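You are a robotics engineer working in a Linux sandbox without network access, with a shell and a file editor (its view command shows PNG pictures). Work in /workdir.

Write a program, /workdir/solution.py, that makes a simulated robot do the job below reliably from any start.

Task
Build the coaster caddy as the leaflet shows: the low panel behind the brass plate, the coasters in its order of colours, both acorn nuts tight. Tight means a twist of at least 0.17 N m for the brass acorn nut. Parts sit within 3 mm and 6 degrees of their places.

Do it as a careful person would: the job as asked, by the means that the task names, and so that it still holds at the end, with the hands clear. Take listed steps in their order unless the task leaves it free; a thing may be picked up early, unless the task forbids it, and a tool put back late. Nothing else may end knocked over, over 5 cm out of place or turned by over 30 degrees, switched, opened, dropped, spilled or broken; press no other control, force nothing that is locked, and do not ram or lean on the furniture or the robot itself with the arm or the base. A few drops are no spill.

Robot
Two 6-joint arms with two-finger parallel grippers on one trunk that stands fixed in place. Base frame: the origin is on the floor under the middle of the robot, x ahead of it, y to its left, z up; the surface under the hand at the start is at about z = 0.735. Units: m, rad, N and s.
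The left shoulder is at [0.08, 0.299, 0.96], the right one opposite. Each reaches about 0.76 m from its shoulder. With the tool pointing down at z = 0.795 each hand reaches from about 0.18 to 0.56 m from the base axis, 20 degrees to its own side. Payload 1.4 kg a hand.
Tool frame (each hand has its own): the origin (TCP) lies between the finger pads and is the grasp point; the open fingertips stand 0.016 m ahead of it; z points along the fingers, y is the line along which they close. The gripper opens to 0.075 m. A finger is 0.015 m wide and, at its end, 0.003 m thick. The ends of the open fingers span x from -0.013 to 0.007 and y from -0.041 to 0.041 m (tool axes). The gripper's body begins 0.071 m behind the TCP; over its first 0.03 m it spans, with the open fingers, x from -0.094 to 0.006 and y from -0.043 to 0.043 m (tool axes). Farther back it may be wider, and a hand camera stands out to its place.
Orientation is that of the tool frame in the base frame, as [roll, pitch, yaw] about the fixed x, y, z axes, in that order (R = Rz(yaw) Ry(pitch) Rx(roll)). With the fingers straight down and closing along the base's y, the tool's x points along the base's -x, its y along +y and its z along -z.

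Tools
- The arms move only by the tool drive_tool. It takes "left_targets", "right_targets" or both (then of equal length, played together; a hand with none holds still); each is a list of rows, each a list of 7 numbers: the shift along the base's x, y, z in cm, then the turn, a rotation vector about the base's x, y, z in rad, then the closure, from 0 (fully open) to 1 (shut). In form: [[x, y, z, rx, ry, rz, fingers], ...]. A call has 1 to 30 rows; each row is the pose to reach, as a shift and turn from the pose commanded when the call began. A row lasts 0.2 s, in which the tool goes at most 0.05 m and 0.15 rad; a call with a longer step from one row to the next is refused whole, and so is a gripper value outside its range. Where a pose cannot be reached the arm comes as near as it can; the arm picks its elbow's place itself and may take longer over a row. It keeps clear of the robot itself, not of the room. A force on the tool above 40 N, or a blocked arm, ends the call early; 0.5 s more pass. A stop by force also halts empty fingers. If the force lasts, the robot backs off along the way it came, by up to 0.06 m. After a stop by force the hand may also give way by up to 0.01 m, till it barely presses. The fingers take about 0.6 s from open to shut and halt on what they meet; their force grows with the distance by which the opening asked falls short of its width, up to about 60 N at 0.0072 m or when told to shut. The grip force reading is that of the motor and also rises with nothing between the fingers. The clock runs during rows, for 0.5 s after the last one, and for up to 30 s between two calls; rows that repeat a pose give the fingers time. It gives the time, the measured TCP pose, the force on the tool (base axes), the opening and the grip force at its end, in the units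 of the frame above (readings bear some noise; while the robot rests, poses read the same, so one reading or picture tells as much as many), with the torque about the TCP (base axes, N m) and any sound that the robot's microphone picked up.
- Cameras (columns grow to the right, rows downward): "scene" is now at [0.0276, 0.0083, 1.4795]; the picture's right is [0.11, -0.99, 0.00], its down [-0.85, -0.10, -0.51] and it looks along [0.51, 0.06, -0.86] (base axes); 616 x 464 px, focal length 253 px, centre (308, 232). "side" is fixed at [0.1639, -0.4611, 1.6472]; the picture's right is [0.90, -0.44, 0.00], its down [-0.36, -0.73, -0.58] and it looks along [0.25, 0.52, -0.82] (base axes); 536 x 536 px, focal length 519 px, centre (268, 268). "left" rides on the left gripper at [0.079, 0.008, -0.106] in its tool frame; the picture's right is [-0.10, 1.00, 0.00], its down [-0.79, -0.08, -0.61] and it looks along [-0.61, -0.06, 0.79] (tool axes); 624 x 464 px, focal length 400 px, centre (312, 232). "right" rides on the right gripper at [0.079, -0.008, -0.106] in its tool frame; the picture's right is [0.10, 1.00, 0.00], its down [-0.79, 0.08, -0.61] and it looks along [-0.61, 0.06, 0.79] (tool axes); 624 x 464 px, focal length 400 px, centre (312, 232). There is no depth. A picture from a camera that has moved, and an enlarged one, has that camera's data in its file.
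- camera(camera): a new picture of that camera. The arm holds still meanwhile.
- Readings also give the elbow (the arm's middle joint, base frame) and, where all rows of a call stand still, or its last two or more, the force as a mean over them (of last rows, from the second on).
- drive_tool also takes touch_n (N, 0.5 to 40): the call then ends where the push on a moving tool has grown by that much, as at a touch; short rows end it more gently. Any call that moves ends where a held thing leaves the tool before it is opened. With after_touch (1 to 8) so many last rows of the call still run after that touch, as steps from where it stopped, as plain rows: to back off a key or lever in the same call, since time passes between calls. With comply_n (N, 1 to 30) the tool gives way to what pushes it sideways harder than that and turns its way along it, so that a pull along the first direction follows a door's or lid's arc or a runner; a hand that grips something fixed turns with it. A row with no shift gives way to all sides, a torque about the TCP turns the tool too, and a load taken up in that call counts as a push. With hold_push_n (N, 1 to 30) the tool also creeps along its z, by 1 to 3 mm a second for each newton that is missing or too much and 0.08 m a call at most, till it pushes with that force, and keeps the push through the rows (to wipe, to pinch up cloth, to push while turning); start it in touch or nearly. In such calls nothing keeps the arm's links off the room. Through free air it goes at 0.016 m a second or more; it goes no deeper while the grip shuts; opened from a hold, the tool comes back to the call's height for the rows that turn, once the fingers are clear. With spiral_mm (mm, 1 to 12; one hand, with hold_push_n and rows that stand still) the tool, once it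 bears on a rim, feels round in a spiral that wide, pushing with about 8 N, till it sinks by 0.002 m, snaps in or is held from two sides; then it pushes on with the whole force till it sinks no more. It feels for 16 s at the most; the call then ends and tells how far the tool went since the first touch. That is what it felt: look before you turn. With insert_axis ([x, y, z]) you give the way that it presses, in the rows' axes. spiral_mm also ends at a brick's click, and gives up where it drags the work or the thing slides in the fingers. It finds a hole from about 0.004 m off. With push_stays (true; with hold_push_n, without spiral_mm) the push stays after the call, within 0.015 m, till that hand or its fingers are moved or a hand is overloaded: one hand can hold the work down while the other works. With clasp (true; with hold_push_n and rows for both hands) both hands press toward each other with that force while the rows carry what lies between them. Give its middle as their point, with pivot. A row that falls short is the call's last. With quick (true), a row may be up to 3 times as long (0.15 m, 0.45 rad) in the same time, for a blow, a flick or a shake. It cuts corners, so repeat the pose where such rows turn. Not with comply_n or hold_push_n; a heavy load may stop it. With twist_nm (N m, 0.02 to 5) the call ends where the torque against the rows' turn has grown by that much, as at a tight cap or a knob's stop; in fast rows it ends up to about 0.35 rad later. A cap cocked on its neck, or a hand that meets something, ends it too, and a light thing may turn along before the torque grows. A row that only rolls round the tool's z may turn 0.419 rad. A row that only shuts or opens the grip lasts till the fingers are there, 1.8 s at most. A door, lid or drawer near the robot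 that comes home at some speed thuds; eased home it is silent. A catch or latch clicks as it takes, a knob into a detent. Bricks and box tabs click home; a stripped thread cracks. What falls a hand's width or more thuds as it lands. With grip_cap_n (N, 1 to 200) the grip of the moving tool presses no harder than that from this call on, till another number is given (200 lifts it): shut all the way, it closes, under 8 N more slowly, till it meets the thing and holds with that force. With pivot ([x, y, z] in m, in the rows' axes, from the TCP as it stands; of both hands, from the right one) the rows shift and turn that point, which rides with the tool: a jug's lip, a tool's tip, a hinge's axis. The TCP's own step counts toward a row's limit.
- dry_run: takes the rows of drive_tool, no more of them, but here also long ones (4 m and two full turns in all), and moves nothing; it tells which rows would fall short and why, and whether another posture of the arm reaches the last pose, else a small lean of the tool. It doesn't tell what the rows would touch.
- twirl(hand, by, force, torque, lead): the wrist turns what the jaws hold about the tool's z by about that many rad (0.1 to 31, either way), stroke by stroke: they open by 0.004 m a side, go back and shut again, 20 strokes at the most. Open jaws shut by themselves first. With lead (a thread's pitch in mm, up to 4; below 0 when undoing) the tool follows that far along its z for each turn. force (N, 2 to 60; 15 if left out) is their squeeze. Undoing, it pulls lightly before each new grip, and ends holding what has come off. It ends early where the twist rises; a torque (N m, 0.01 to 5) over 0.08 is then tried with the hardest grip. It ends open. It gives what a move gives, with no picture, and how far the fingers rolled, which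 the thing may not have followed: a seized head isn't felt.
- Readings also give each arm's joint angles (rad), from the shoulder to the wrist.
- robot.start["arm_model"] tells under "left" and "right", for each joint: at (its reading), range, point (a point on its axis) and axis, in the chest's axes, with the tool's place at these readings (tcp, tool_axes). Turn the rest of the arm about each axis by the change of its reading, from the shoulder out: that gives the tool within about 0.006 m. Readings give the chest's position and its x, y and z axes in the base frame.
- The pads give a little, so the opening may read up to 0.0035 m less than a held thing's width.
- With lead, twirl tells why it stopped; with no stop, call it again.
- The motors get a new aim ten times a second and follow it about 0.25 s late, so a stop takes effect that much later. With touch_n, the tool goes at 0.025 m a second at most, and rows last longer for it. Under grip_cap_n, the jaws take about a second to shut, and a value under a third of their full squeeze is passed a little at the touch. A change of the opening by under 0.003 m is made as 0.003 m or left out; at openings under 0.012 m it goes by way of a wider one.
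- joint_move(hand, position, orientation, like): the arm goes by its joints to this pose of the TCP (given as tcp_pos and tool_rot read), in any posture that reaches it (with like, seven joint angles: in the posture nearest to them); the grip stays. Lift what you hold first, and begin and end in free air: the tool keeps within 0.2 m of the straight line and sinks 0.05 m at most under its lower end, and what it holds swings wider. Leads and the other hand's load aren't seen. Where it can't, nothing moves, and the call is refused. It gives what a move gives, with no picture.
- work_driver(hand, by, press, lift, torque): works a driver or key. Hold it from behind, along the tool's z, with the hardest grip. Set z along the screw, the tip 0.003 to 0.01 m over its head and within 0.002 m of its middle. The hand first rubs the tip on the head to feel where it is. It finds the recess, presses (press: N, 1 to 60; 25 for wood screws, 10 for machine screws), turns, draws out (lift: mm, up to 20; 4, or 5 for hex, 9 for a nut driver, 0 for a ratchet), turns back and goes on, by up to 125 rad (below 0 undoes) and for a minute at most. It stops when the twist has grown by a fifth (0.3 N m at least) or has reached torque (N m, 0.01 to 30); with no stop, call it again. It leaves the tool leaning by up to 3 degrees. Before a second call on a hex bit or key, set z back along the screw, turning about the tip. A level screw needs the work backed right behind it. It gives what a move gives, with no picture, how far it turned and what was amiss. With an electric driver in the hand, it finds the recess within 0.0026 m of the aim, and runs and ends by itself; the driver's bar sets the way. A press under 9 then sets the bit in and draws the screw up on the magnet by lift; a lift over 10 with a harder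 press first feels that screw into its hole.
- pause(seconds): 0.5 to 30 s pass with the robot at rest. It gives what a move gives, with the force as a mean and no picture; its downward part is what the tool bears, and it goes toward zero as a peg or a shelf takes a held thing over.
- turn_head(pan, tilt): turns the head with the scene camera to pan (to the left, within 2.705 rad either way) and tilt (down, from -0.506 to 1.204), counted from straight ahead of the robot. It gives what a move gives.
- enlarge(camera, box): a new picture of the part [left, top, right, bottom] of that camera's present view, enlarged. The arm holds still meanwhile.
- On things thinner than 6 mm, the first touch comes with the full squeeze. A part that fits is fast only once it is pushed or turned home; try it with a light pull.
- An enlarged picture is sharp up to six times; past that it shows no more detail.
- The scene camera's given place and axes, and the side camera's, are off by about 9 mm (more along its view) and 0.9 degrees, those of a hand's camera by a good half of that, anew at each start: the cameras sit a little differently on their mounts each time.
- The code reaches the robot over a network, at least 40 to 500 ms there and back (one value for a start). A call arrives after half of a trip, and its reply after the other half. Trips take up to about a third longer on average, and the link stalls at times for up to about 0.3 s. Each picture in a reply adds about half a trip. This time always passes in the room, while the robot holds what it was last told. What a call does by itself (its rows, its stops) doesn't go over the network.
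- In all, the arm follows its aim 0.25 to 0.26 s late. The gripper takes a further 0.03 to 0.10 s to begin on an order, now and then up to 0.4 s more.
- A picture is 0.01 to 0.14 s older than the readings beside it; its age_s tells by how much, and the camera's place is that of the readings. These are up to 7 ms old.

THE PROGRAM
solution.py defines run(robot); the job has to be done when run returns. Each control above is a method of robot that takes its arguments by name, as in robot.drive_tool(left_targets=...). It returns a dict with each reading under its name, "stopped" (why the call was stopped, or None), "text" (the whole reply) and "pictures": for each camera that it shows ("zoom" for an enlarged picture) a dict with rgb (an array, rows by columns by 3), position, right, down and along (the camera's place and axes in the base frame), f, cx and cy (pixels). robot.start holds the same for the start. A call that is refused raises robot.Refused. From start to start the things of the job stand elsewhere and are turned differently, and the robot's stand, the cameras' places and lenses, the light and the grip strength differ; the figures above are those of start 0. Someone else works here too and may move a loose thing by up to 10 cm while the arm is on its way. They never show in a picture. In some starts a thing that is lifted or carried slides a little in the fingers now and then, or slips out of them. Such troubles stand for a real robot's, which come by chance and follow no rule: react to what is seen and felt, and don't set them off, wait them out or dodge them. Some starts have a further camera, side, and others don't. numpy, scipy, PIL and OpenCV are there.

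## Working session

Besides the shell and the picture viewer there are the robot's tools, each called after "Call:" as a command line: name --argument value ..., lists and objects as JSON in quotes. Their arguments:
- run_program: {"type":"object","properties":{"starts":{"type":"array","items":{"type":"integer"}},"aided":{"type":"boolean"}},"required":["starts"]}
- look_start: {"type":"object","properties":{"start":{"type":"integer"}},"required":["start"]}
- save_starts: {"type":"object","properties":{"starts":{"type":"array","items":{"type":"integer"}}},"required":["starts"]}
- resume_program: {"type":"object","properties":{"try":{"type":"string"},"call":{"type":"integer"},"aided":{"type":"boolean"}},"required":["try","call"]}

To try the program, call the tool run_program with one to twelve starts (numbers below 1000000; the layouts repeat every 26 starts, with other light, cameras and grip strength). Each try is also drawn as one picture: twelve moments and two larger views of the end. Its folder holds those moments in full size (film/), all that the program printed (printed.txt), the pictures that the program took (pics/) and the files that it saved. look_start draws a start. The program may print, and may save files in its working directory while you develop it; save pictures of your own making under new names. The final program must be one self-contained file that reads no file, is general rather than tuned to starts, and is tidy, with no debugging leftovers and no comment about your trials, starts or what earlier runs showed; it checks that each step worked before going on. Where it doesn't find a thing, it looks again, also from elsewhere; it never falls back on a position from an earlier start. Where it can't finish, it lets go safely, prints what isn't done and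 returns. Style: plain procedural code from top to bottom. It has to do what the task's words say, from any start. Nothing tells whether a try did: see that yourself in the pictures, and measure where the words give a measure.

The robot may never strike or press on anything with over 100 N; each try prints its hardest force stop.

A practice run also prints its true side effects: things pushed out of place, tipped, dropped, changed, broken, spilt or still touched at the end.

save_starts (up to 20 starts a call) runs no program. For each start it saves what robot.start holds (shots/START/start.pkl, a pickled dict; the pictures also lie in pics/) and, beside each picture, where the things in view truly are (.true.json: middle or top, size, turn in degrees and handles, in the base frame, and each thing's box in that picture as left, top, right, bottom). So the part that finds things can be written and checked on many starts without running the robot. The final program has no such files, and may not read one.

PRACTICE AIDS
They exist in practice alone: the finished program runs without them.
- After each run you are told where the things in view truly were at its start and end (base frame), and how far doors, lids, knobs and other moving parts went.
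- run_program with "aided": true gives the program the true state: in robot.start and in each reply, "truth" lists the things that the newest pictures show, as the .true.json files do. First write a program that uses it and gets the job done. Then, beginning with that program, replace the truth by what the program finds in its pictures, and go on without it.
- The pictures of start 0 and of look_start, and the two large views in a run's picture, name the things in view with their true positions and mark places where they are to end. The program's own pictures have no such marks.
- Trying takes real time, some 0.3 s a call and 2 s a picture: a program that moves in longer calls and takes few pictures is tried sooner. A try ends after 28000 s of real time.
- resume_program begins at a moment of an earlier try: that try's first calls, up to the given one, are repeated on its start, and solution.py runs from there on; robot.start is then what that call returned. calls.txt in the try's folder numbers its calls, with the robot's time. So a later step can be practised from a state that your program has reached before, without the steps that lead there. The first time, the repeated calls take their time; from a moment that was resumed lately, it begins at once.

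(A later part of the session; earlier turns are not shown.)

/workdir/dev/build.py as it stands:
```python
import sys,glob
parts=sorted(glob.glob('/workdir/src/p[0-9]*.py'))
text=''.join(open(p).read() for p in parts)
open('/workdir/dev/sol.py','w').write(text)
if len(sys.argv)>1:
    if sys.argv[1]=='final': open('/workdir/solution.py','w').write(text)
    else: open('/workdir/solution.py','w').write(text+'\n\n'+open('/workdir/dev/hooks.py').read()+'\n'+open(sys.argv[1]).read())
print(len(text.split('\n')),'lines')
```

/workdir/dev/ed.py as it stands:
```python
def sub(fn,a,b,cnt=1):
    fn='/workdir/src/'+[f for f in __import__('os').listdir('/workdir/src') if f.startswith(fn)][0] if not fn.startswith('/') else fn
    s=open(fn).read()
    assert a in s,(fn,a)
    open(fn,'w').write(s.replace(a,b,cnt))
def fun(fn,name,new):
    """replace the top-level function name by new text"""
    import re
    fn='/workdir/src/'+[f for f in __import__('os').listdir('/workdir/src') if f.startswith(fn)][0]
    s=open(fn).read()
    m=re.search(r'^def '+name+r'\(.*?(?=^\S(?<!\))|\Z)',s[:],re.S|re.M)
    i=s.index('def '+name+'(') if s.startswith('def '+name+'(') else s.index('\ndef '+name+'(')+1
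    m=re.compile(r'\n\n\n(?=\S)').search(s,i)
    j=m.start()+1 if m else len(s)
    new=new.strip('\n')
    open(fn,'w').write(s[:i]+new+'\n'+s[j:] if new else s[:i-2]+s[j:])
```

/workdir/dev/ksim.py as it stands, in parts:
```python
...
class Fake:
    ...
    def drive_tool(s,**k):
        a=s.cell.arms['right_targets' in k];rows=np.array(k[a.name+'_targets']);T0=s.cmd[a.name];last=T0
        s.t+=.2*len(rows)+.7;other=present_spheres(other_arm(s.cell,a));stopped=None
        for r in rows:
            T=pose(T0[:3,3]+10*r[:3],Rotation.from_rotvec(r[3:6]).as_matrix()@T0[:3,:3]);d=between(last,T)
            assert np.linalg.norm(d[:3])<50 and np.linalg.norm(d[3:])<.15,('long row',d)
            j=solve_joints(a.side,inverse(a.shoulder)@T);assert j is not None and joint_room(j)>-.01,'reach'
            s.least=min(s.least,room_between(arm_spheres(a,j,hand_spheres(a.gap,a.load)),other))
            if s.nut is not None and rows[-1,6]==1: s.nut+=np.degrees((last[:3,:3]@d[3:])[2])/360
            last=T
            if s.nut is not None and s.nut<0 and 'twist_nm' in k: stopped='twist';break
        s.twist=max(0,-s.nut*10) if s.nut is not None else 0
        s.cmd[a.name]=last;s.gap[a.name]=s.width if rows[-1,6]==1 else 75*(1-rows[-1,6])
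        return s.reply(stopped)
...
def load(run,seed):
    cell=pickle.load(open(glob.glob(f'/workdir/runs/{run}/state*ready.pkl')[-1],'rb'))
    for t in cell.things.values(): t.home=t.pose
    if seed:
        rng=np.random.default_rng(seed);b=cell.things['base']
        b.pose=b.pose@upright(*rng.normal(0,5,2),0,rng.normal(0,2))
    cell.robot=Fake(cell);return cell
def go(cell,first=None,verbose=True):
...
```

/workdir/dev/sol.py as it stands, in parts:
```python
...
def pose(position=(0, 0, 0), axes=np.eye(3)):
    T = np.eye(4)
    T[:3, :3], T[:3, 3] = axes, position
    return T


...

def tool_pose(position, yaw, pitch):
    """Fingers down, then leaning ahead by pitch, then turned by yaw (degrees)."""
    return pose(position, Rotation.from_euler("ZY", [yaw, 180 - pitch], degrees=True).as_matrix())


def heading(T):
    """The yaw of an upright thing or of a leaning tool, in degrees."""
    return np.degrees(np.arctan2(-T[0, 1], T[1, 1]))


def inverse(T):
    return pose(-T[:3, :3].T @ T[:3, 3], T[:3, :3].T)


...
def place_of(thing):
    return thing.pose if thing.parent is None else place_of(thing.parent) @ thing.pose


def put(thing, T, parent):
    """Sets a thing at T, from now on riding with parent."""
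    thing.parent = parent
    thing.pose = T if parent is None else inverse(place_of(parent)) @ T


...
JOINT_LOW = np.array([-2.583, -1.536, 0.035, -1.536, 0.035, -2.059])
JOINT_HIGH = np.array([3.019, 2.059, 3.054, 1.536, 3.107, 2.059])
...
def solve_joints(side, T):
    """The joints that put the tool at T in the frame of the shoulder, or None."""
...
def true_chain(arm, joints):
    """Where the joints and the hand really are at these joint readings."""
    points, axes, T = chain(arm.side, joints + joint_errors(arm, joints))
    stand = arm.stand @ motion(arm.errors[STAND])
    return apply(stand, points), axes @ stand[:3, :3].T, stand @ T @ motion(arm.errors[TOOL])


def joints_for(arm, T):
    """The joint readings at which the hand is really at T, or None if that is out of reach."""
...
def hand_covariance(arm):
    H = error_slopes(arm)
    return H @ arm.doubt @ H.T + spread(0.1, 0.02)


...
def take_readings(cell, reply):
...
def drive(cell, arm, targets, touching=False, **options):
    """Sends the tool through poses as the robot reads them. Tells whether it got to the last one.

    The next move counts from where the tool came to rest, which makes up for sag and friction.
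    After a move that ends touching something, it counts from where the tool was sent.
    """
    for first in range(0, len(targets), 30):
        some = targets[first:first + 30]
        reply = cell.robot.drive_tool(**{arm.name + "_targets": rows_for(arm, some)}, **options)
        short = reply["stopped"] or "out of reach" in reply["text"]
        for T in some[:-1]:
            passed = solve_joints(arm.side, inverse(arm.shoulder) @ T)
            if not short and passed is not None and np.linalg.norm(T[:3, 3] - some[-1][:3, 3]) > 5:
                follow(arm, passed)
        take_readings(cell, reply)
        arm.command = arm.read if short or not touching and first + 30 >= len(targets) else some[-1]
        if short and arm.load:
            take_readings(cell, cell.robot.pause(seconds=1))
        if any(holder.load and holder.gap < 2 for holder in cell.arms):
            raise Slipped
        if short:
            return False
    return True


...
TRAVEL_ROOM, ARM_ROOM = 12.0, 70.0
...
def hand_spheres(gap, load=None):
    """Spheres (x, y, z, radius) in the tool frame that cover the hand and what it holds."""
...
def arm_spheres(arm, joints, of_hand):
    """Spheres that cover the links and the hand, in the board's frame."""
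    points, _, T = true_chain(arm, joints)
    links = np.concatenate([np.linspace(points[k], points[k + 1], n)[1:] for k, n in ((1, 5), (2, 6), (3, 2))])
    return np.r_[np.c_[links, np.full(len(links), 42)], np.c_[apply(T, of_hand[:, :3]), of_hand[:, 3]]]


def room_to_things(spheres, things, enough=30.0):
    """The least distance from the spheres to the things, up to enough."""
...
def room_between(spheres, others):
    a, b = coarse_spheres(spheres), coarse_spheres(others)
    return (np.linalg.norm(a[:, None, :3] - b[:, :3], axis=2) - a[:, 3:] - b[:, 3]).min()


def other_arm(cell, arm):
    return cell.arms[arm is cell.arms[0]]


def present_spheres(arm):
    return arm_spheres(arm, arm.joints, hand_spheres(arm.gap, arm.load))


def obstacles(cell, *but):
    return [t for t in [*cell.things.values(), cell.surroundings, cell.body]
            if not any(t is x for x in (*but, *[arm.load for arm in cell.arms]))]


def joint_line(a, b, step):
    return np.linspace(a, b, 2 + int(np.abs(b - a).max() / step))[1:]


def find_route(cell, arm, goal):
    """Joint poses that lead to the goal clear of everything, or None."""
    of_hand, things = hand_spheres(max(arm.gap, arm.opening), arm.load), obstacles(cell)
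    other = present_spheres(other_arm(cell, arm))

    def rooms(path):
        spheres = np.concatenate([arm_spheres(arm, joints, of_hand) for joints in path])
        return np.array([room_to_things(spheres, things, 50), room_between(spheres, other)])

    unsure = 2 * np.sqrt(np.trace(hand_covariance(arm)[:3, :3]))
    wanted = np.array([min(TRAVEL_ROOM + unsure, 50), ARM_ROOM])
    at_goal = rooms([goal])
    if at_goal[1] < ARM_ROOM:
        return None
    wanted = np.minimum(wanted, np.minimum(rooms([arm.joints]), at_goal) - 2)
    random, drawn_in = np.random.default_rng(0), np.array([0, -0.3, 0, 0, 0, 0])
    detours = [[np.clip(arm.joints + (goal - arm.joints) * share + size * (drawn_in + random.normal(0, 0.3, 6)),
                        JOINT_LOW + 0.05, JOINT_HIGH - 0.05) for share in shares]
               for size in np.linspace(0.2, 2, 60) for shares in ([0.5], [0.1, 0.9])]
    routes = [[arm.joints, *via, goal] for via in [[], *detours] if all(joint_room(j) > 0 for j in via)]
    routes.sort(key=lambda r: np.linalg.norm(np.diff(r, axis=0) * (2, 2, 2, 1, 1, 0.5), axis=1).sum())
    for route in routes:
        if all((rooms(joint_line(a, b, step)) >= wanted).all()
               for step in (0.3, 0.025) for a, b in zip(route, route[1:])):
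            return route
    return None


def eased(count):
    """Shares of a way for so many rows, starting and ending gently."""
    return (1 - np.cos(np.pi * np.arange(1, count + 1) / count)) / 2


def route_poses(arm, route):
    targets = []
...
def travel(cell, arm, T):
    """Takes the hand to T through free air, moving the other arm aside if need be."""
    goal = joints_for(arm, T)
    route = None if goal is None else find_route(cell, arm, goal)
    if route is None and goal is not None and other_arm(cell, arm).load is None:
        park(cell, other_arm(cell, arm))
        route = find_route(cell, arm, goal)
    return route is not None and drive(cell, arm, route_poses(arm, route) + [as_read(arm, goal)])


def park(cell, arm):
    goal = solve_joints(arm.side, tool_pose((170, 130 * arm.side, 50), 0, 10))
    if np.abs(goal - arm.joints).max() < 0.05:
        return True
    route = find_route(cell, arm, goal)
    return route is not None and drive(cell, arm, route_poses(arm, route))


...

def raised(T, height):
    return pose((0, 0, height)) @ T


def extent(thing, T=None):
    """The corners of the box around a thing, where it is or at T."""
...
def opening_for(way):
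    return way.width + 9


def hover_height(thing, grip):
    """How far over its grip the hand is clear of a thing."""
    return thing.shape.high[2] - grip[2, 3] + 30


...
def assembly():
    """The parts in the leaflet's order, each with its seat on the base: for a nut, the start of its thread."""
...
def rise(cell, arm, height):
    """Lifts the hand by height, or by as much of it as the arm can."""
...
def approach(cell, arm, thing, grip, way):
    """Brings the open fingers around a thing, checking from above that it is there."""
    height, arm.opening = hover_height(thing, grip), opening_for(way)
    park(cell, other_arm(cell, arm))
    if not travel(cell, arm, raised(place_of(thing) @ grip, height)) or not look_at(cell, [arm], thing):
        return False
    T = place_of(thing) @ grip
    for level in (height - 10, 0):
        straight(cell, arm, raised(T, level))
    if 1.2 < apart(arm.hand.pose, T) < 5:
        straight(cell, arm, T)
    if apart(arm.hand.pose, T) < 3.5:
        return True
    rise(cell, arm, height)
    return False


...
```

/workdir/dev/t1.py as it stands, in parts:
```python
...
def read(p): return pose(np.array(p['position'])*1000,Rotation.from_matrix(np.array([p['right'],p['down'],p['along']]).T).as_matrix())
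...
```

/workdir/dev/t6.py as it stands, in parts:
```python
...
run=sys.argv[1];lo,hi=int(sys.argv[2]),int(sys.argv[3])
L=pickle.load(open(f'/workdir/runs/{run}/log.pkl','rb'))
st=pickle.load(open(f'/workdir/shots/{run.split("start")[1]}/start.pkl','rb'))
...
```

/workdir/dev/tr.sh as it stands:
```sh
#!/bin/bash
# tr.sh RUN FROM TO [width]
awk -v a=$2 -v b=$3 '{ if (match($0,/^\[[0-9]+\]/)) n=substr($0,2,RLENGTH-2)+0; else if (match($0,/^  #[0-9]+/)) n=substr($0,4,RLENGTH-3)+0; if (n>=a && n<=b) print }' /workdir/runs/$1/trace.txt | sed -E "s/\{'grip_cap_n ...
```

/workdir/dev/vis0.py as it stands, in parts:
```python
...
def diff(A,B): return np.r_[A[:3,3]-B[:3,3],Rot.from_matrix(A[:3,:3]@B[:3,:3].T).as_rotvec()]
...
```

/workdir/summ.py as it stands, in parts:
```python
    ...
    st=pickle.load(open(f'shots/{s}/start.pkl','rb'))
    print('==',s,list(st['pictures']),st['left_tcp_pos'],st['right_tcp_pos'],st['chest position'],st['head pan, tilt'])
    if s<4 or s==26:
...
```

View /tmp/a.png

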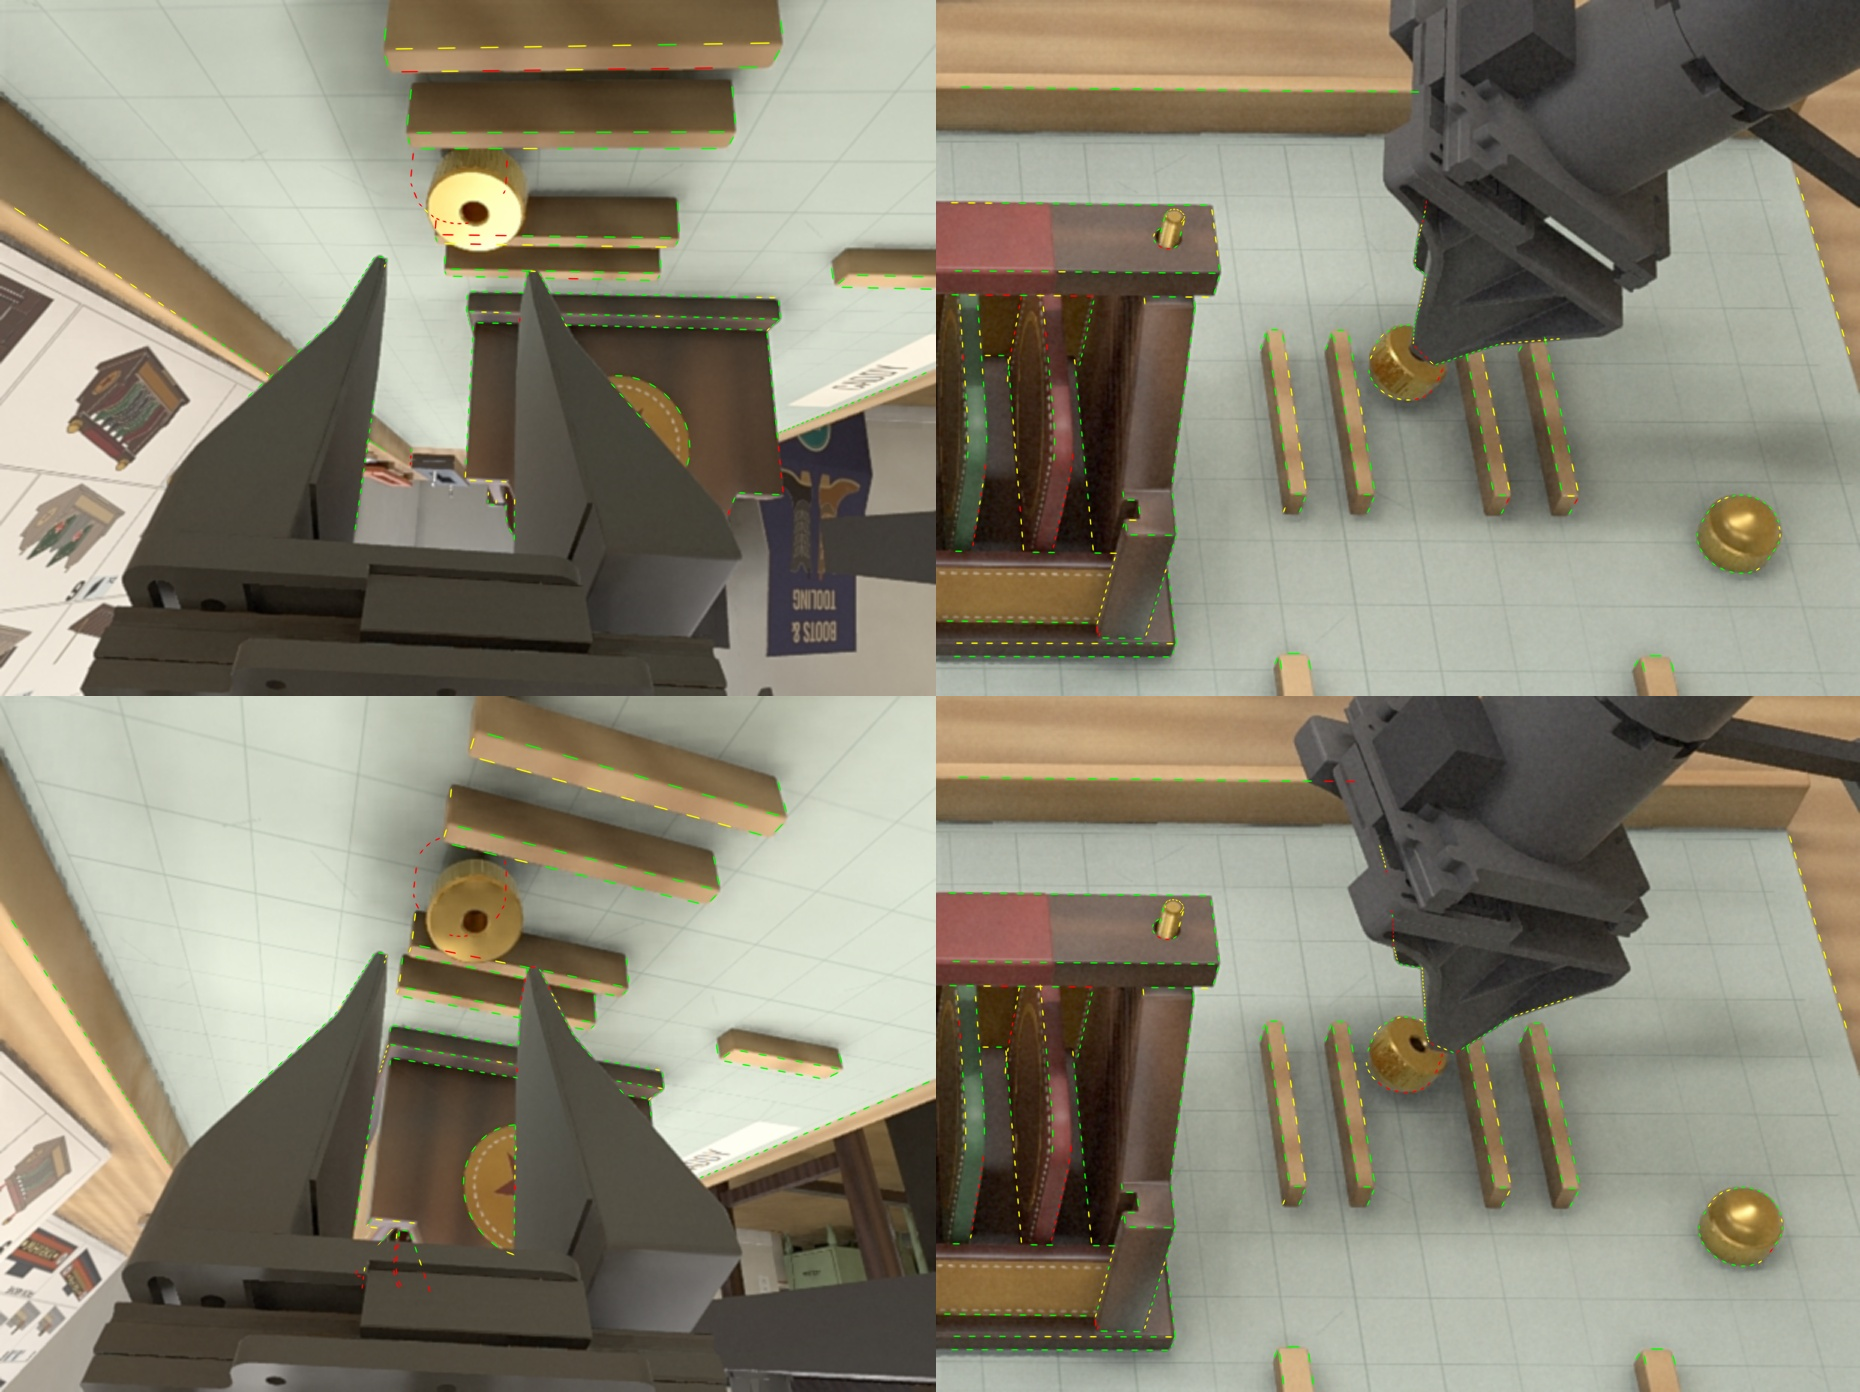

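```bash
cd /workdir/dev; export OMP_NUM_THREADS=1; cat > r1.py <<'EOF'
"""room along a logged drive call: python3 r1.py RUN STATE CALL"""
import sys,pickle,glob,numpy as np
import sol as S
from sol import *
np.set_printoptions(precision=1,suppress=True,linewidth=200)
run,state,call=sys.argv[1],sys.argv[2],int(sys.argv[3])
cell=pickle.load(open(glob.glob(f'/workdir/runs/{run}/state_{state}*')[0],'rb'))
L=pickle.load(open(f'/workdir/runs/{run}/log.pkl','rb'))
if len(sys.argv)>4:
    th=cell.things[sys.argv[4]];put(th,place_of(cell.things['base'])@assembly()[th.name],cell.things['base'])
prev=[r for n,nm,k,r in L if n<call and 'time' in r and nm!='camera' and 'left_tcp_pos' in r][-1]
n,nm,k,r=L[call-1];take_readings(cell,prev)
arm=cell.arms['right_targets' in k];T0=arm.read
for i,row in enumerate(k[arm.name+'_targets']):
    T=pose(T0[:3,3]+10*np.array(row[:3]),Rotation.from_rotvec(row[3:6]).as_matrix()@T0[:3,:3])
    j=solve_joints(arm.side,inverse(arm.shoulder)@T);H=true_chain(arm,j)[2]
    sp=arm_spheres(arm,j,hand_spheres(75*(1-row[6])))
    rooms={t.name:room_to_things(sp,[t],60) for t in obstacles(cell)};m=min(rooms,key=rooms.get)
    print(i+1,H[:3,3],'yaw %.0f'%heading(H),'pitch %.0f'%np.degrees(np.arccos(-H[2,2])),np.degrees(j).round(),m,round(rooms[m],1))
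take_readings(cell,r);print('end',arm.hand.pose[:3,3],np.degrees(arm.joints).round())
EOF
python3 r1.py 019_start86 0410 412; python3 r1.py 019_start96 0302 330 "first burgundy coaster"
```

```text
1 [-25.9  63.9 144.9] yaw -0 pitch 53 [ 46.  31.  97.   7. 124.  32.] left end 1.2
2 [-20.6  56.6 143. ] yaw -1 pitch 52 [ 45.  31.  97.   7. 122.  33.] left end 6.9
3 [-12.5  44.7 140.1] yaw -3 pitch 51 [ 43.  31.  97.   8. 120.  34.] left end 17.4
4 [ -2.6  28.6 136.6] yaw -6 pitch 49 [ 39.  31.  97.   8. 117.  36.] second black coaster 19.9
5 [  7.9   8.9 132.9] yaw -9 pitch 46 [ 36.  31.  98.   9. 113.  38.] first black coaster 14.3
6 [ 18.1 -13.4 129.6] yaw -13 pitch 44 [ 31.  31.  98.  10. 109.  41.] first green coaster 11.5
7 [ 27.1 -37.2 127. ] yaw -17 pitch 41 [ 27.  30.  98.  11. 104.  43.] first green coaster 10.9
8 [ 34.4 -61.2 125.4] yaw -22 pitch 39 [ 22.  30.  99.  11. 100.  46.] base -1.9
9 [ 39.8 -84.1 124.8] yaw -27 pitch 37 [18. 30. 99. 12. 96. 48.] right end -2.3
10 [  43.6 -104.6  125.1] yaw -32 pitch 36 [14. 30. 99. 13. 92. 51.] right end 10.5
11 [  45.9 -121.9  125.9] yaw -37 pitch 35 [ 11.  29. 100.  14.  89.  52.] right end 25.5
12 [  47.1 -134.8  126.8] yaw -40 pitch 35 [  9.  29. 100.  14.  86.  54.] right end 29.8
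13 [  47.7 -142.9  127.6] yaw -42 pitch 34 [  7.  29. 100.  14.  85.  55.] right end 32.5
14 [  47.9 -145.6  127.9] yaw -43 pitch 34 [  7.  29. 100.  14.  84.  55.] right end 33.2
15 [  46.7 -146.6  126.4] yaw -43 pitch 34 [  7.  29. 100.  15.  84.  55.] right end 31.7
16 [  43.  -149.6  122.2] yaw -45 pitch 33 [  6.  29. 100.  15.  83.  56.] right end 31.6
17 [  36.8 -154.2  115.6] yaw -47 pitch 31 [  5.  30. 101.  16.  82.  57.] right end 33.7
18 [  28.3 -160.3  107.3] yaw -51 pitch 29 [  4.  30. 101.  18.  81.  58.] right end 38.9
19 [  17.7 -167.1   98. ] yaw -54 pitch 27 [  2.  31. 102.  19.  79.  59.] right end 46.1
20 [   5.3 -174.3   88.5] yaw -59 pitch 24 [  1.  32. 103.  21.  77.  61.] board 52.3
21 [  -8.3 -181.3   79.5] yaw -64 pitch 22 [ -1.  32. 104.  23.  74.  63.] board 45.6
22 [ -22.6 -187.8   71.6] yaw -68 pitch 21 [ -3.  33. 105.  26.  72.  65.] board 46.9
23 [ -36.6 -193.4   65.2] yaw -73 pitch 21 [ -5.  34. 107.  28.  69.  67.] handle 33.4
24 [ -49.9 -198.1   60.4] yaw -77 pitch 22 [ -7.  35. 108.  30.  67.  68.] handle 21.2
25 [ -61.7 -201.8   57. ] yaw -81 pitch 24 [ -9.  36. 109.  32.  65.  70.] handle 15.3
26 [ -71.7 -204.7   54.9] yaw -84 pitch 26 [-10.  36. 109.  33.  63.  72.] handle 14.1
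27 [ -79.6 -206.8   53.7] yaw -87 pitch 28 [-11.  37. 110.  35.  61.  73.] handle 13.9
28 [ -85.3 -208.2   53.2] yaw -89 pitch 29 [-12.  37. 111.  36.  60.  74.] handle 14.0
29 [ -88.7 -209.    52.9] yaw -90 pitch 30 [-13.  37. 111.  37.  59.  74.] handle 14.8
30 [ -89.9 -209.3   52.9] yaw -90 pitch 30 [-13.  37. 111.  37.  59.  75.] handle 15.3
end [  44.2 -145.8  156.2] [ -3.  31. 104.   8.  53.  80.]
1 [ -47.5 -278.   155.2] yaw 75 pitch 39 [-13.  26.  93.  59.  52. -87.] board 60
2 [ -47.9 -271.6  149.8] yaw 74 pitch 37 [-12.  26.  94.  56.  54. -83.] board 60
3 [ -48.3 -261.5  142.1] yaw 71 pitch 34 [ -9.  25.  96.  53.  58. -76.] board 60
4 [ -48.7 -248.4  133.4] yaw 67 pitch 30 [ -5.  25.  98.  49.  62. -68.] board 60
5 [ -49.1 -233.3  125.2] yaw 63 pitch 26 [ -1.  24. 101.  44.  67. -60.] board 60
6 [ -49.4 -217.3  118.2] yaw 58 pitch 23 [  3.  23. 103.  39.  72. -51.] board 60
7 [ -49.9 -202.   112.9] yaw 53 pitch 22 [  7.  23. 105.  34.  76. -43.] board 60
8 [ -50.4 -189.3  109.2] yaw 49 pitch 21 [  9.  22. 107.  31.  79. -37.] base 53.1
9 [ -50.9 -180.8  107.1] yaw 46 pitch 22 [ 11.  22. 108.  29.  82. -33.] base 45.5
10 [ -51.  -177.9  106.5] yaw 45 pitch 22 [ 12.  22. 109.  28.  82. -31.] base 43.1
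11 [ -50.7 -177.   106.3] yaw 45 pitch 22 [ 12.  22. 109.  28.  83. -31.] base 42.2
12 [ -49.5 -174.4  105.8] yaw 44 pitch 22 [ 13.  22. 109.  26.  84. -29.] base 39.5
13 [ -47.7 -170.   105. ] yaw 42 pitch 23 [ 14.  21. 110.  25.  85. -27.] base 35.3
14 [ -45.3 -163.8  104.3] yaw 39 pitch 25 [ 15.  21. 111.  22.  88. -23.] base 30.5
15 [ -42.6 -156.   103.9] yaw 36 pitch 27 [ 17.  21. 112.  19.  90. -19.] right end 25.6
16 [ -39.7 -146.6  104. ] yaw 32 pitch 29 [ 19.  20. 114.  15.  94. -15.] right end 17.7
17 [ -36.9 -136.   104.8] yaw 27 pitch 32 [ 21.  20. 115.  11.  97.  -9.] right end 9.7
18 [ -34.5 -124.5  106.4] yaw 22 pitch 36 [ 23.  20. 117.   7. 101.  -4.] right end 2.1
19 [ -32.5 -112.6  108.8] yaw 18 pitch 40 [ 25.  19. 119.   3. 104.   1.] right end -5.3
20 [ -31.2 -100.9  111.9] yaw 13 pitch 43 [ 27.  19. 120.  -1. 108.   6.] right end -8.4
21 [-30.5 -90.  115.5] yaw 9 pitch 47 [ 29.  18. 122.  -5. 111.  11.] right end -7.7
22 [-30.4 -80.5 119.2] yaw 6 pitch 50 [ 31.  18. 123.  -8. 113.  15.] right end -5.3
23 [-30.6 -72.6 122.6] yaw 3 pitch 52 [ 33.  18. 124. -10. 116.  18.] right end 1.2
24 [-31.  -66.8 125.4] yaw 2 pitch 54 [ 34.  18. 125. -12. 117.  21.] right end 6.6
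25 [-31.3 -63.3 127.2] yaw 0 pitch 55 [ 34.  17. 125. -14. 118.  22.] right end 9.6
26 [-31.4 -62.1 127.9] yaw 0 pitch 55 [ 34.  17. 125. -14. 119.  23.] right end 10.8
27 [-31.4 -62.1 127.9] yaw 0 pitch 55 [ 34.  17. 125. -14. 119.  23.] right end 10.8
end [-41.1 -82.  115.6] [ 34.  18. 126. -10. 121.  22.]
```

```bash
cd /workdir/dev; export OMP_NUM_THREADS=1; sed -n 70,120p ksim.py; cat > k4.py <<'EOF'
import sys,ksim,sol as S,numpy as np
from sol import *
fr=S.find_route
def w(cell,arm,goal):
    r=fr(cell,arm,goal)
    if r is not None:
        th=obstacles(cell);g=arm.opening or arm.gap
        rm=lambda j,g:room_to_things(arm_spheres(arm,j,hand_spheres(g,arm.load)),th,50)
        path=np.concatenate([joint_line(a,b,.04) for a,b in zip(r,r[1:])])
        a,b,m=rm(r[0],max(g,arm.gap)),rm(r[-1],g),min(rm(j,g) for j in path)
        if min(a,b,m)<14: print(f'   {arm.name[0]} {arm.load.name if arm.load else "-"} from {arm.hand.pose[:3,3].round()} to {true_chain(arm,goal)[2][:3,3].round()} gap {arm.gap:.0f}>{g:.0f} start {a:.0f} goal {b:.0f} least {m:.0f} vias {len(r)-2}')
    return r
S.find_route=w
cell=ksim.load(sys.argv[1],0);ksim.go(cell,None,False)
EOF
python3 k4.py 019_start91 2>&1 | tail -50
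```

```text
        th=cell.things[name];on=on or name==first
        if not on:
            put(th,place_of(cell.things['base'])@raised(seat,-6*name.endswith('nut')),cell.things['base']);continue
        R.width=handling(name).width;R.least=999;t=R.t;c=time.process_time();LOG.clear()
        try:
            S.fit_part(cell,th,seat)
            if name.endswith('nut'): R.nut=6;S.tighten(cell,th);R.nut=None
        except Unfinished as e:
            LOG.append('UNFINISHED '+str(e));R.nut=None
            for a in cell.arms: a.load=None
            put(th,place_of(cell.things['base'])@seat,cell.things['base'])
        bad=any(k in x for x in LOG for k in('fail','FAIL','NO','UNF','views'))
        if verbose or bad: print(f'{name[:14]:14} t{R.t-t:.0f} cpu{time.process_time()-c:.0f} arms{R.least:.0f}',' '.join(LOG).replace('  ',' ').replace('[ ','[').replace('[ ','[')[:150])
if __name__=='__main__':
    for run in sys.argv[1].split(','):
        cell=load('0*_start'+run,int(sys.argv[2]) if len(sys.argv)>2 else 0)
        print('==',run,'stand',cell.body.pose[:3,3],'nuts',[cell.things[n].pose[:3,3] for n in('right nut','left nut')])
        go(cell,sys.argv[3] if len(sys.argv)>3 else None,False);print('total',round(cell.robot.t))
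   r - from [ -0. -94. 182.] to [  30. -170.  155.] gap 23>25 start 13 goal 14 least 14 vias 1
   l - from [  0.  94. 181.] to [-46. 245.  94.] gap 23>15 start 14 goal 14 least 12 vias 1
   r - from [-51.   0.  92.] to [-273. -387.  265.] gap 13>13 start 12 goal 50 least 13 vias 2
   l - from [-189.   89.  183.] to [ 21. 152. 120.] gap 75>15 start 50 goal 16 least 6 vias 0
   l - from [-31. -65. 147.] to [ 10. 297. 120.] gap 13>15 start 10 goal 17 least 17 vias 1
   l - from [-31.  65. 146.] to [-274.  477.  268.] gap 13>13 start 11 goal 50 least 16 vias 2
```

```bash
cd /workdir/runs; python3 - <<'EOF'
import glob,re
tot=0
for fn in sorted(glob.glob('0*_start*/trace.txt')):
    L=open(fn).read().split('\n');cur='';k=0;takes=0;out=[]
    for l in L:
        m=re.search(r'PLAN (.*?) [lr] at',l)
        if m: cur=m.group(1)
        if 'TAKE' in l and 'True' in l: takes+=1
        if 'left the tool' in l or 'thud' in l: out.append((takes,cur,re.sub(r' F\[.*?\] Mz\S+','',l)[2:75],'thud' in l))
    if takes>2: tot+=1
    if out: print(fn[:-10],'takes',takes);[print('    ',o) for o in out]
print(tot)
EOF
cd ../dev; ./tr.sh 019_start90 296 320 160 | grep -v '^\[[0-9]*\] -> err'; ./tr.sh 019_start97 352 368 160 | grep -v '^\[[0-9]*\] -> err'
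```

```text
015_start4 takes 16
     (1, 'left end', '#82 t182.0 r10  gap 0.0 43.7 stopped in row 7 (right hand): the held thin', False)
     (13, 'handle', '#574 t1058.9 r10  gap 0.0 42.5 stopped in row 8 (right hand): the held th', False)
     (16, 'left nut', '#792 t1605.3 r24  gap 0.0 39.9 stopped in row 20 (right hand): the held t', False)
016_start67 takes 15
     (0, 'right end', '#44 t110.0 r10  gap 0.0 37.1 stopped in row 6 (right hand): the held thin', False)
     (2, 'left end', '#106 t231.5 l11  gap 0.0 36.8 stopped in row 7 (left hand): the held thin', False)
016_start76 takes 15
     (3, 'tall panel', '#136 t321.8 l10  gap 0.0 38.5 stopped in row 8 (left hand): the held thin', False)
017_start58 takes 15
     (13, 'right nut', '#456 t938.7 r11  gap 0.0 39.4 stopped in row 6 (right hand): the held thi', False)
     (14, 'left nut', '#598 t1340.5 r10  gap 0.0 36.4 stopped in row 6 (right hand): the held th', False)
017_start86 takes 3
     (0, 'right end', '#43 t107.2 r11  gap 0.0 37.6 stopped in row 10 (right hand): the held thi', False)
019_start89 takes 15
     (14, 'right nut', '#438 t808.0 r10  gap 0.0 43.7 stopped in row 5 (right hand): the held thi', False)
     (15, 'right nut', '#450 t832.2 r13  gap 0.0 46.3 stopped in row 8 (right hand): the held thi', True)
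44
[297] look board:343/0.94 base:324/0.65 second green coaster:155/0.90 rel [-1.08 -1.38 112.29 0.04 0.31 -0.8 ] base [-0.19 -0.04 0.05] grip [0.45 0.14 0.21 -0.0
 #298 t624.7 l13 F[1.9, -1.1, -0.9] Mz-0.03 gap 5.0 49.9 
[298] -> rel [-0.41 0.79 21.13 0.25 0.09 0. ]
[301] look board:303/0.95 base:313/0.66 second green coaster:82/0.71 rel [-1.07 0.76 20.39 0.22 0.44 -0. ] base [-0.24 0.02 0.09] grip [0.47 0.04 0.13 0.02 0.56
 #302 t629.2 l3 F[-0.6, 1.8, -0.7] Mz0.0 gap 5.0 50.4 
[302] -> rel [-0.54 -0.08 16.35 -0.1 0.25 0.16]
 #303 t630.8 l4 F[0.8, 0.2, -0.1] Mz0.0 gap 5.0 50.0 
[303] -> rel [0.16 -0.38 7.08 -0.2 -0.17 0.21]
[303] MOUTH second green coaster True
[303] ENTER True
 #304 t632.0 l2 F[-0.3, 1.9, 0.2] Mz-0.01 gap 5.0 50.3 
[304] -> rel [-0.23 -0.57 2.24 -0.34 -0.28 0.14]
 #305 t633.6 l3 F[-1.2, -0.5, 0.4] Mz0.03 gap 13.2 0.0 
 #306 t635.4 l5 F[-0.6, 0.1, -0.9] Mz0.02 gap 13.2 0.0 
[309] look board:294/0.97 base:325/0.58 second green coaster:102/0.50 rel [1.05 -0.59 -0.71 -1.18 0.19 -0.11] base [-0.25 -0.03 0.09]
[309] INSERT second green coaster True [1.05 -0.59 -0.71 -1.18 0.19 -0.11]
[309] FITTED second green coaster 1.44
[309] PLAN first burgundy coaster r at [-30. 0. 81.] yaw -0 pitch 55 goal [-0. -65. 10.] 0 cost 2.30 room 5.9 drop 0
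 #310 t645.1 l30 F[0.3, 0.2, 1.3] Mz-0.01 gap 13.2 0.0 
 #311 t647.7 l9 F[0.7, 0.2, 0.1] Mz0.03 gap 13.2 0.2 
 #312 t653.7 r25 F[-2.4, -3.9, 0.0] Mz-0.01 gap 14.8 0.0 
[314] look board:131/0.76 base:14/0.36 first burgundy coaster:38/0.34 rel base [-0.35 0. 0.24]
[314] TAKE first burgundy coaster False
 #315 t662.3 r30 F[-1.1, 0.9, -1.2] Mz-0.04 gap 14.8 0.2 
 #316 t665.1 r10 F[0.3, -0.2, -0.2] Mz0.0 gap 14.8 0.0 
[317] look board:441/0.73 base:103/0.59 rel base [-0. -0. 0.21]
[317] LOOK_FOR first burgundy coaster True [40.11 224.03 -0. -0.07 0. -0.02] None
[317] PLAN first burgundy coaster r at [-20. 0. 81.] yaw -0 pitch 55 goal [0. -65. 10.] 0 cost 3.23 room 3.3 drop 0
 #318 t675.6 r30 F[-3.1, -2.7, -0.5] Mz0.03 gap 14.8 0.0 
 #319 t678.6 r11 F[-0.8, -1.6, 0.8] Mz0.0 gap 14.8 0.0 
 #352 t622.0 l3 F[-0.1, -0.4, 0.0] Mz0.0 gap 13.0 0.0 
 #353 t623.6 l5 F[0.7, -2.4, -1.1] Mz-0.03 gap 13.0 0.1 
[356] look board:323/0.87 base:137/0.77 first burgundy coaster:48/0.27 rel [0.09 -0.08 -0.65 0.12 0.18 0.22] base [-0.51 0.03 -0.08]
 #357 t631.9 l30 F[2.0, 0.0, 0.5] Mz0.05 gap 13.0 0.0 
 #358 t634.0 l7 F[1.9, 0.7, 1.2] Mz0.01 gap 13.0 0.0 
 #359 t638.4 r19 F[-0.9, -0.6, -2.0] Mz0.02 gap 74.8 0.1 
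[360] look board:189/0.90 base:217/0.69 rel [0.09 -0.08 -0.65 0.12 0.18 0.22] base [-0.18 0.05 -0.01]
[360] LOOK_FOR first burgundy coaster False [-0.1 -65.02 9.38 0.1 0.17 0.21] base
[361] look board:262/0.93 base:120/0.78 rel [0.09 -0.08 -0.65 0.12 0.18 0.22] base [-0.21 0.24 -0.03]
[361] LOOK_FOR first burgundy coaster False [-0.16 -64.84 9.38 0.1 0.17 0.18] base
[362] look board:548/0.78 base:99/0.59 rel [0.09 -0.08 -0.65 0.12 0.18 0.22] base [-0.09 -0.07 -0.01]
[362] LOOK_FOR first burgundy coaster False [-0.02 -65.14 9.38 0.1 0.17 0.2 ] base
 #363 t669.4 r17 F[-0.9, -0.2, -0.1] Mz0.04 gap 74.8 0.1 
[364] look board:311/0.84 base:145/0.66 rel [0.09 -0.08 -0.65 0.12 0.18 0.22] base [-0.02 0.31 -0.11]
[364] LOOK_FOR first burgundy coaster True [-0.54 -65.03 10.84 0.23 -0.07 -0.11] base
[364] INSERT first burgundy coaster True [-0.39 -0.34 0.81 0.25 -0.05 0. ]
[364] FITTED first burgundy coaster 1.07
[364] PLAN second burgundy coaster l at [-20. 0. 81.] yaw -0 pitch 50 goal [0. 65. 10.] -0 cost 1.63 room 4.6 drop 0
 #365 t674.9 r16 F[-0.3, 1.1, -0.2] Mz-0.03 gap 74.8 0.1 
 #366 t679.5 l19 F[-0.5, 0.9, 0.4] Mz-0.02 gap 16.2 0.2 
[368] look board:455/0.79 base:0/0.00 second burgundy coaster:123/0.80 rel base [-0.02 0.31 -0.11]
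```

```bash
cd /workdir/dev; ./tr.sh 019_start89 120 172 170 | grep -v '^\[[0-9]*\] -> err' | grep -v '^ #'
```

```text
[124] look board:291/0.96 base:226/0.90 left end:113/0.89 rel [0.03 -0.12 0.22 0.04 -0.01 -0.04] base [-0.13 -0.4 -0.08]
[124] INSERT left end True [0.03 -0.12 0.22 0.04 -0.01 -0.04]
[124] FITTED left end 0.27
[124] PLAN tall panel l at [0. 0. 58.] yaw -90 pitch 20 goal [-108. 50. 0.] 0 cost 0.34 room 8.0 drop 0
[128] look board:321/0.80 base:41/1.00 tall panel:119/0.83 rel base [-0.07 -0.1 -0.07]
[132] TAKE tall panel True
[136] look board:84/0.99 base:341/0.84 tall panel:98/0.89 right end:72/0.83 left end:19/0.63 rel base [0.02 -0.29 -0.03] grip [-0.41 -0.02 0.9 0.06 0.2 -0.1 ]
[141] PLAN tall panel r at [0. 0. 58.] yaw 90 pitch 50 goal [51. -0. 10.] -0 cost 1.49 room 7.6 drop 0
[145] look board:220/0.89 base:151/0.87 tall panel:122/0.81 rel base [0.01 -0.29 0.04]
[149] TAKE tall panel True
[154] look board:198/0.93 base:368/0.89 tall panel:105/0.06 right end:130/0.86 left end:82/0.87 rel [-26.71 -1.11 168.94 -0.34 -0.18 -0.19] base [-0.19 -0.19 0.03] grip [
[154] SNAP right grip [11.84 0.33 13.77 0.16 -9.88 0.47]
[154] look board:199/0.93 base:376/0.89 tall panel:178/0.75 right end:130/0.86 left end:84/0.87 rel [-27.28 12.38 152.41 9.91 0.16 -0.72] base [-0.11 -0.19 -0.03] grip [1
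[154] -> False rel [-27.28 12.38 152.41 9.91 0.16 -0.72]
[154] ENTER False
[156] -> rel [-26.85 12.58 165.43 9.88 0.2 -0.72]
[156] INSERT tall panel False [-26.85 12.58 165.43 9.88 0.2 -0.72]
[156] travel failed right [22.58 -0.24 252.1 ]
[156] INSERT tall panel False [-26.85 12.58 165.43 9.88 0.2 -0.72]
[159] -> rel [-156.77 20.8 15.44 0.09 0.05 0.43]
[161] look board:180/0.90 base:200/0.84 tall panel:99/0.77 right end:32/0.84 left end:76/0.78 rel [-157.04 21.13 15.68 0.23 -0.16 0.5 ] base [0.03 -0.22 -0.02] grip [11.8
[161] SNAP right grip [15.05 0.34 10.73 0.35 -9.82 0.52]
[161] look board:180/0.90 base:199/0.86 tall panel:97/0.97 right end:32/0.78 left end:76/0.78 rel [-157.1 16.72 15.79 0.14 -0.11 0.41] base [0.04 -0.2 -0.02] grip [15.01 
[162] -> rel [-158.1 18.76 6.94 -0.33 -0.06 0.14]
[163] -> rel [-158.56 18.37 -5.86 -0.04 -0.23 0.16]
[164] -> rel [-159.39 19.03 -10.59 0.01 0.11 0.44]
[166] PUT_ASIDE True
[168] look board:238/0.86 base:298/0.87 rel [-159.24 18.98 -9.98 0. 0.01 0.5 ] base [-0.13 -0.27 -0.08]
[168] LOOK_FOR base True [-0.09 -0.15 -0.03 0.13 -0.04 0. ] None
[168] PLAN tall panel r at [0. 0. 58.] yaw 90 pitch 50 goal [51. -0. 10.] 0 cost 2.56 room 6.9 drop 0
[171] look board:185/0.91 base:220/0.81 tall panel:144/0.85 rel base [0.14 -0.14 0.07]
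```

```bash
cd /workdir/dev; export OMP_NUM_THREADS=1; cat > ch3.py <<'EOF'
from ed import *
fun('p4','find_route','''
def find_route(cell, arm, goal):
    """Joint poses that lead to the goal clear of everything, or None. Only near its ends may a route be tight."""
    of_hand, things = hand_spheres(arm.gap if arm.load else arm.opening, arm.load), obstacles(cell)
    other = present_spheres(other_arm(cell, arm))
    ends = [arm_spheres(arm, joints, of_hand) for joints in (arm.joints, goal)]
    rooms = [room_to_things(spheres, things, 60) for spheres in ends]
    if rooms[1] < 3 or room_between(ends[1], other) < ARM_ROOM:
        return None
    wanted = min(TRAVEL_ROOM + 2 * np.sqrt(np.trace(hand_covariance(arm)[:3, :3])), 50)
    wanted_between = min(ARM_ROOM, room_between(ends[0], other)) - 2

    def is_clear(path):
        spheres = np.array([arm_spheres(arm, joints, of_hand) for joints in path])
        if room_between(spheres.reshape(-1, 4), other) < wanted_between:
            return False
        near_ends = [room - 2 + np.linalg.norm((spheres - end)[..., :3], axis=2) / 8 for room, end in zip(rooms, ends)]
        spheres[..., 3] += np.minimum(wanted, np.minimum(*near_ends))
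        return room_to_things(spheres.reshape(-1, 4), things, 1) > 0

    random, drawn_in = np.random.default_rng(0), np.array([0, -0.3, 0, 0, 0, 0])
    detours = [[np.clip(arm.joints + (goal - arm.joints) * share + size * (drawn_in + random.normal(0, 0.3, 6)),
                        JOINT_LOW + 0.05, JOINT_HIGH - 0.05) for share in shares]
               for size in np.linspace(0.2, 2, 60) for shares in ([0.5], [0.1, 0.9])]
    for height in (40, 80, 130):
        over = [joints_for(arm, raised(true_chain(arm, joints)[2], height)) for joints in (arm.joints, goal)]
        detours += [via for via in (over[:1], over[1:], over) if all(joints is not None for joints in via)]
    routes = [[arm.joints, *via, goal] for via in [[], *detours]]
    routes.sort(key=lambda r: np.linalg.norm(np.diff(r, axis=0) * (2, 2, 2, 1, 1, 0.5), axis=1).sum())
    for route in routes:
        if all(is_clear(joint_line(a, b, step)) for step in (0.3, 0.025) for a, b in zip(route, route[1:])):
            return route
    return None
''')
sub('p5','''def raised(T, height):
    return pose((0, 0, height)) @ T


''','')
sub('p1','''def tool_pose(''','''def raised(T, height):
    return pose((0, 0, height)) @ T


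def tool_pose(''')
sub('p7','''    height, arm.opening = hover_height(thing, grip), opening_for(way)
    park(cell, other_arm(cell, arm))
''','''    park(cell, other_arm(cell, arm))
    if room_to_things(arm_spheres(arm, arm.joints, hand_spheres(opening_for(way))), obstacles(cell)) < 8:
        rise(cell, arm, 40)
    height, arm.opening = hover_height(thing, grip), opening_for(way)
''')
EOF
python3 ch3.py; python3 build.py; (time python3 k4.py 019_start91) 2>&1 | tail -30; cat k3.py | head -40
```

```text
1811 lines
   r - from [ -0. -94. 182.] to [  30. -170.  155.] gap 23>25 start 13 goal 14 least 14 vias 1
   l - from [  0.  94. 181.] to [-46. 245.  94.] gap 23>15 start 14 goal 14 least 11 vias 1
   r - from [-51.   0.  92.] to [-273. -387.  265.] gap 13>13 start 12 goal 50 least 15 vias 1
   l - from [-31. -65. 147.] to [ 10. 297. 120.] gap 13>15 start 10 goal 17 least 17 vias 1
   l - from [-31.  65. 146.] to [-274.  477.  268.] gap 13>13 start 11 goal 50 least 16 vias 2

real	1m2.089s
user	1m1.364s
sys	0m0.520s
from ksim import *
for run in sys.argv[1].split(','):
    cell=load('0*_start'+run,0);R=cell.robot;out=f'{run} {cell.body.pose[:2,3].round()} '
    for name in ('right end','left end'):
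        R.width=16;LOG.clear()
        try: S.fit_part(cell,cell.things[name],assembly()[name])
        except Unfinished as e: LOG.append('UNFINISHED')
        out+=' | '+' '.join(LOG)
    print(out.replace('  ',' ').replace('[ ','['))
```

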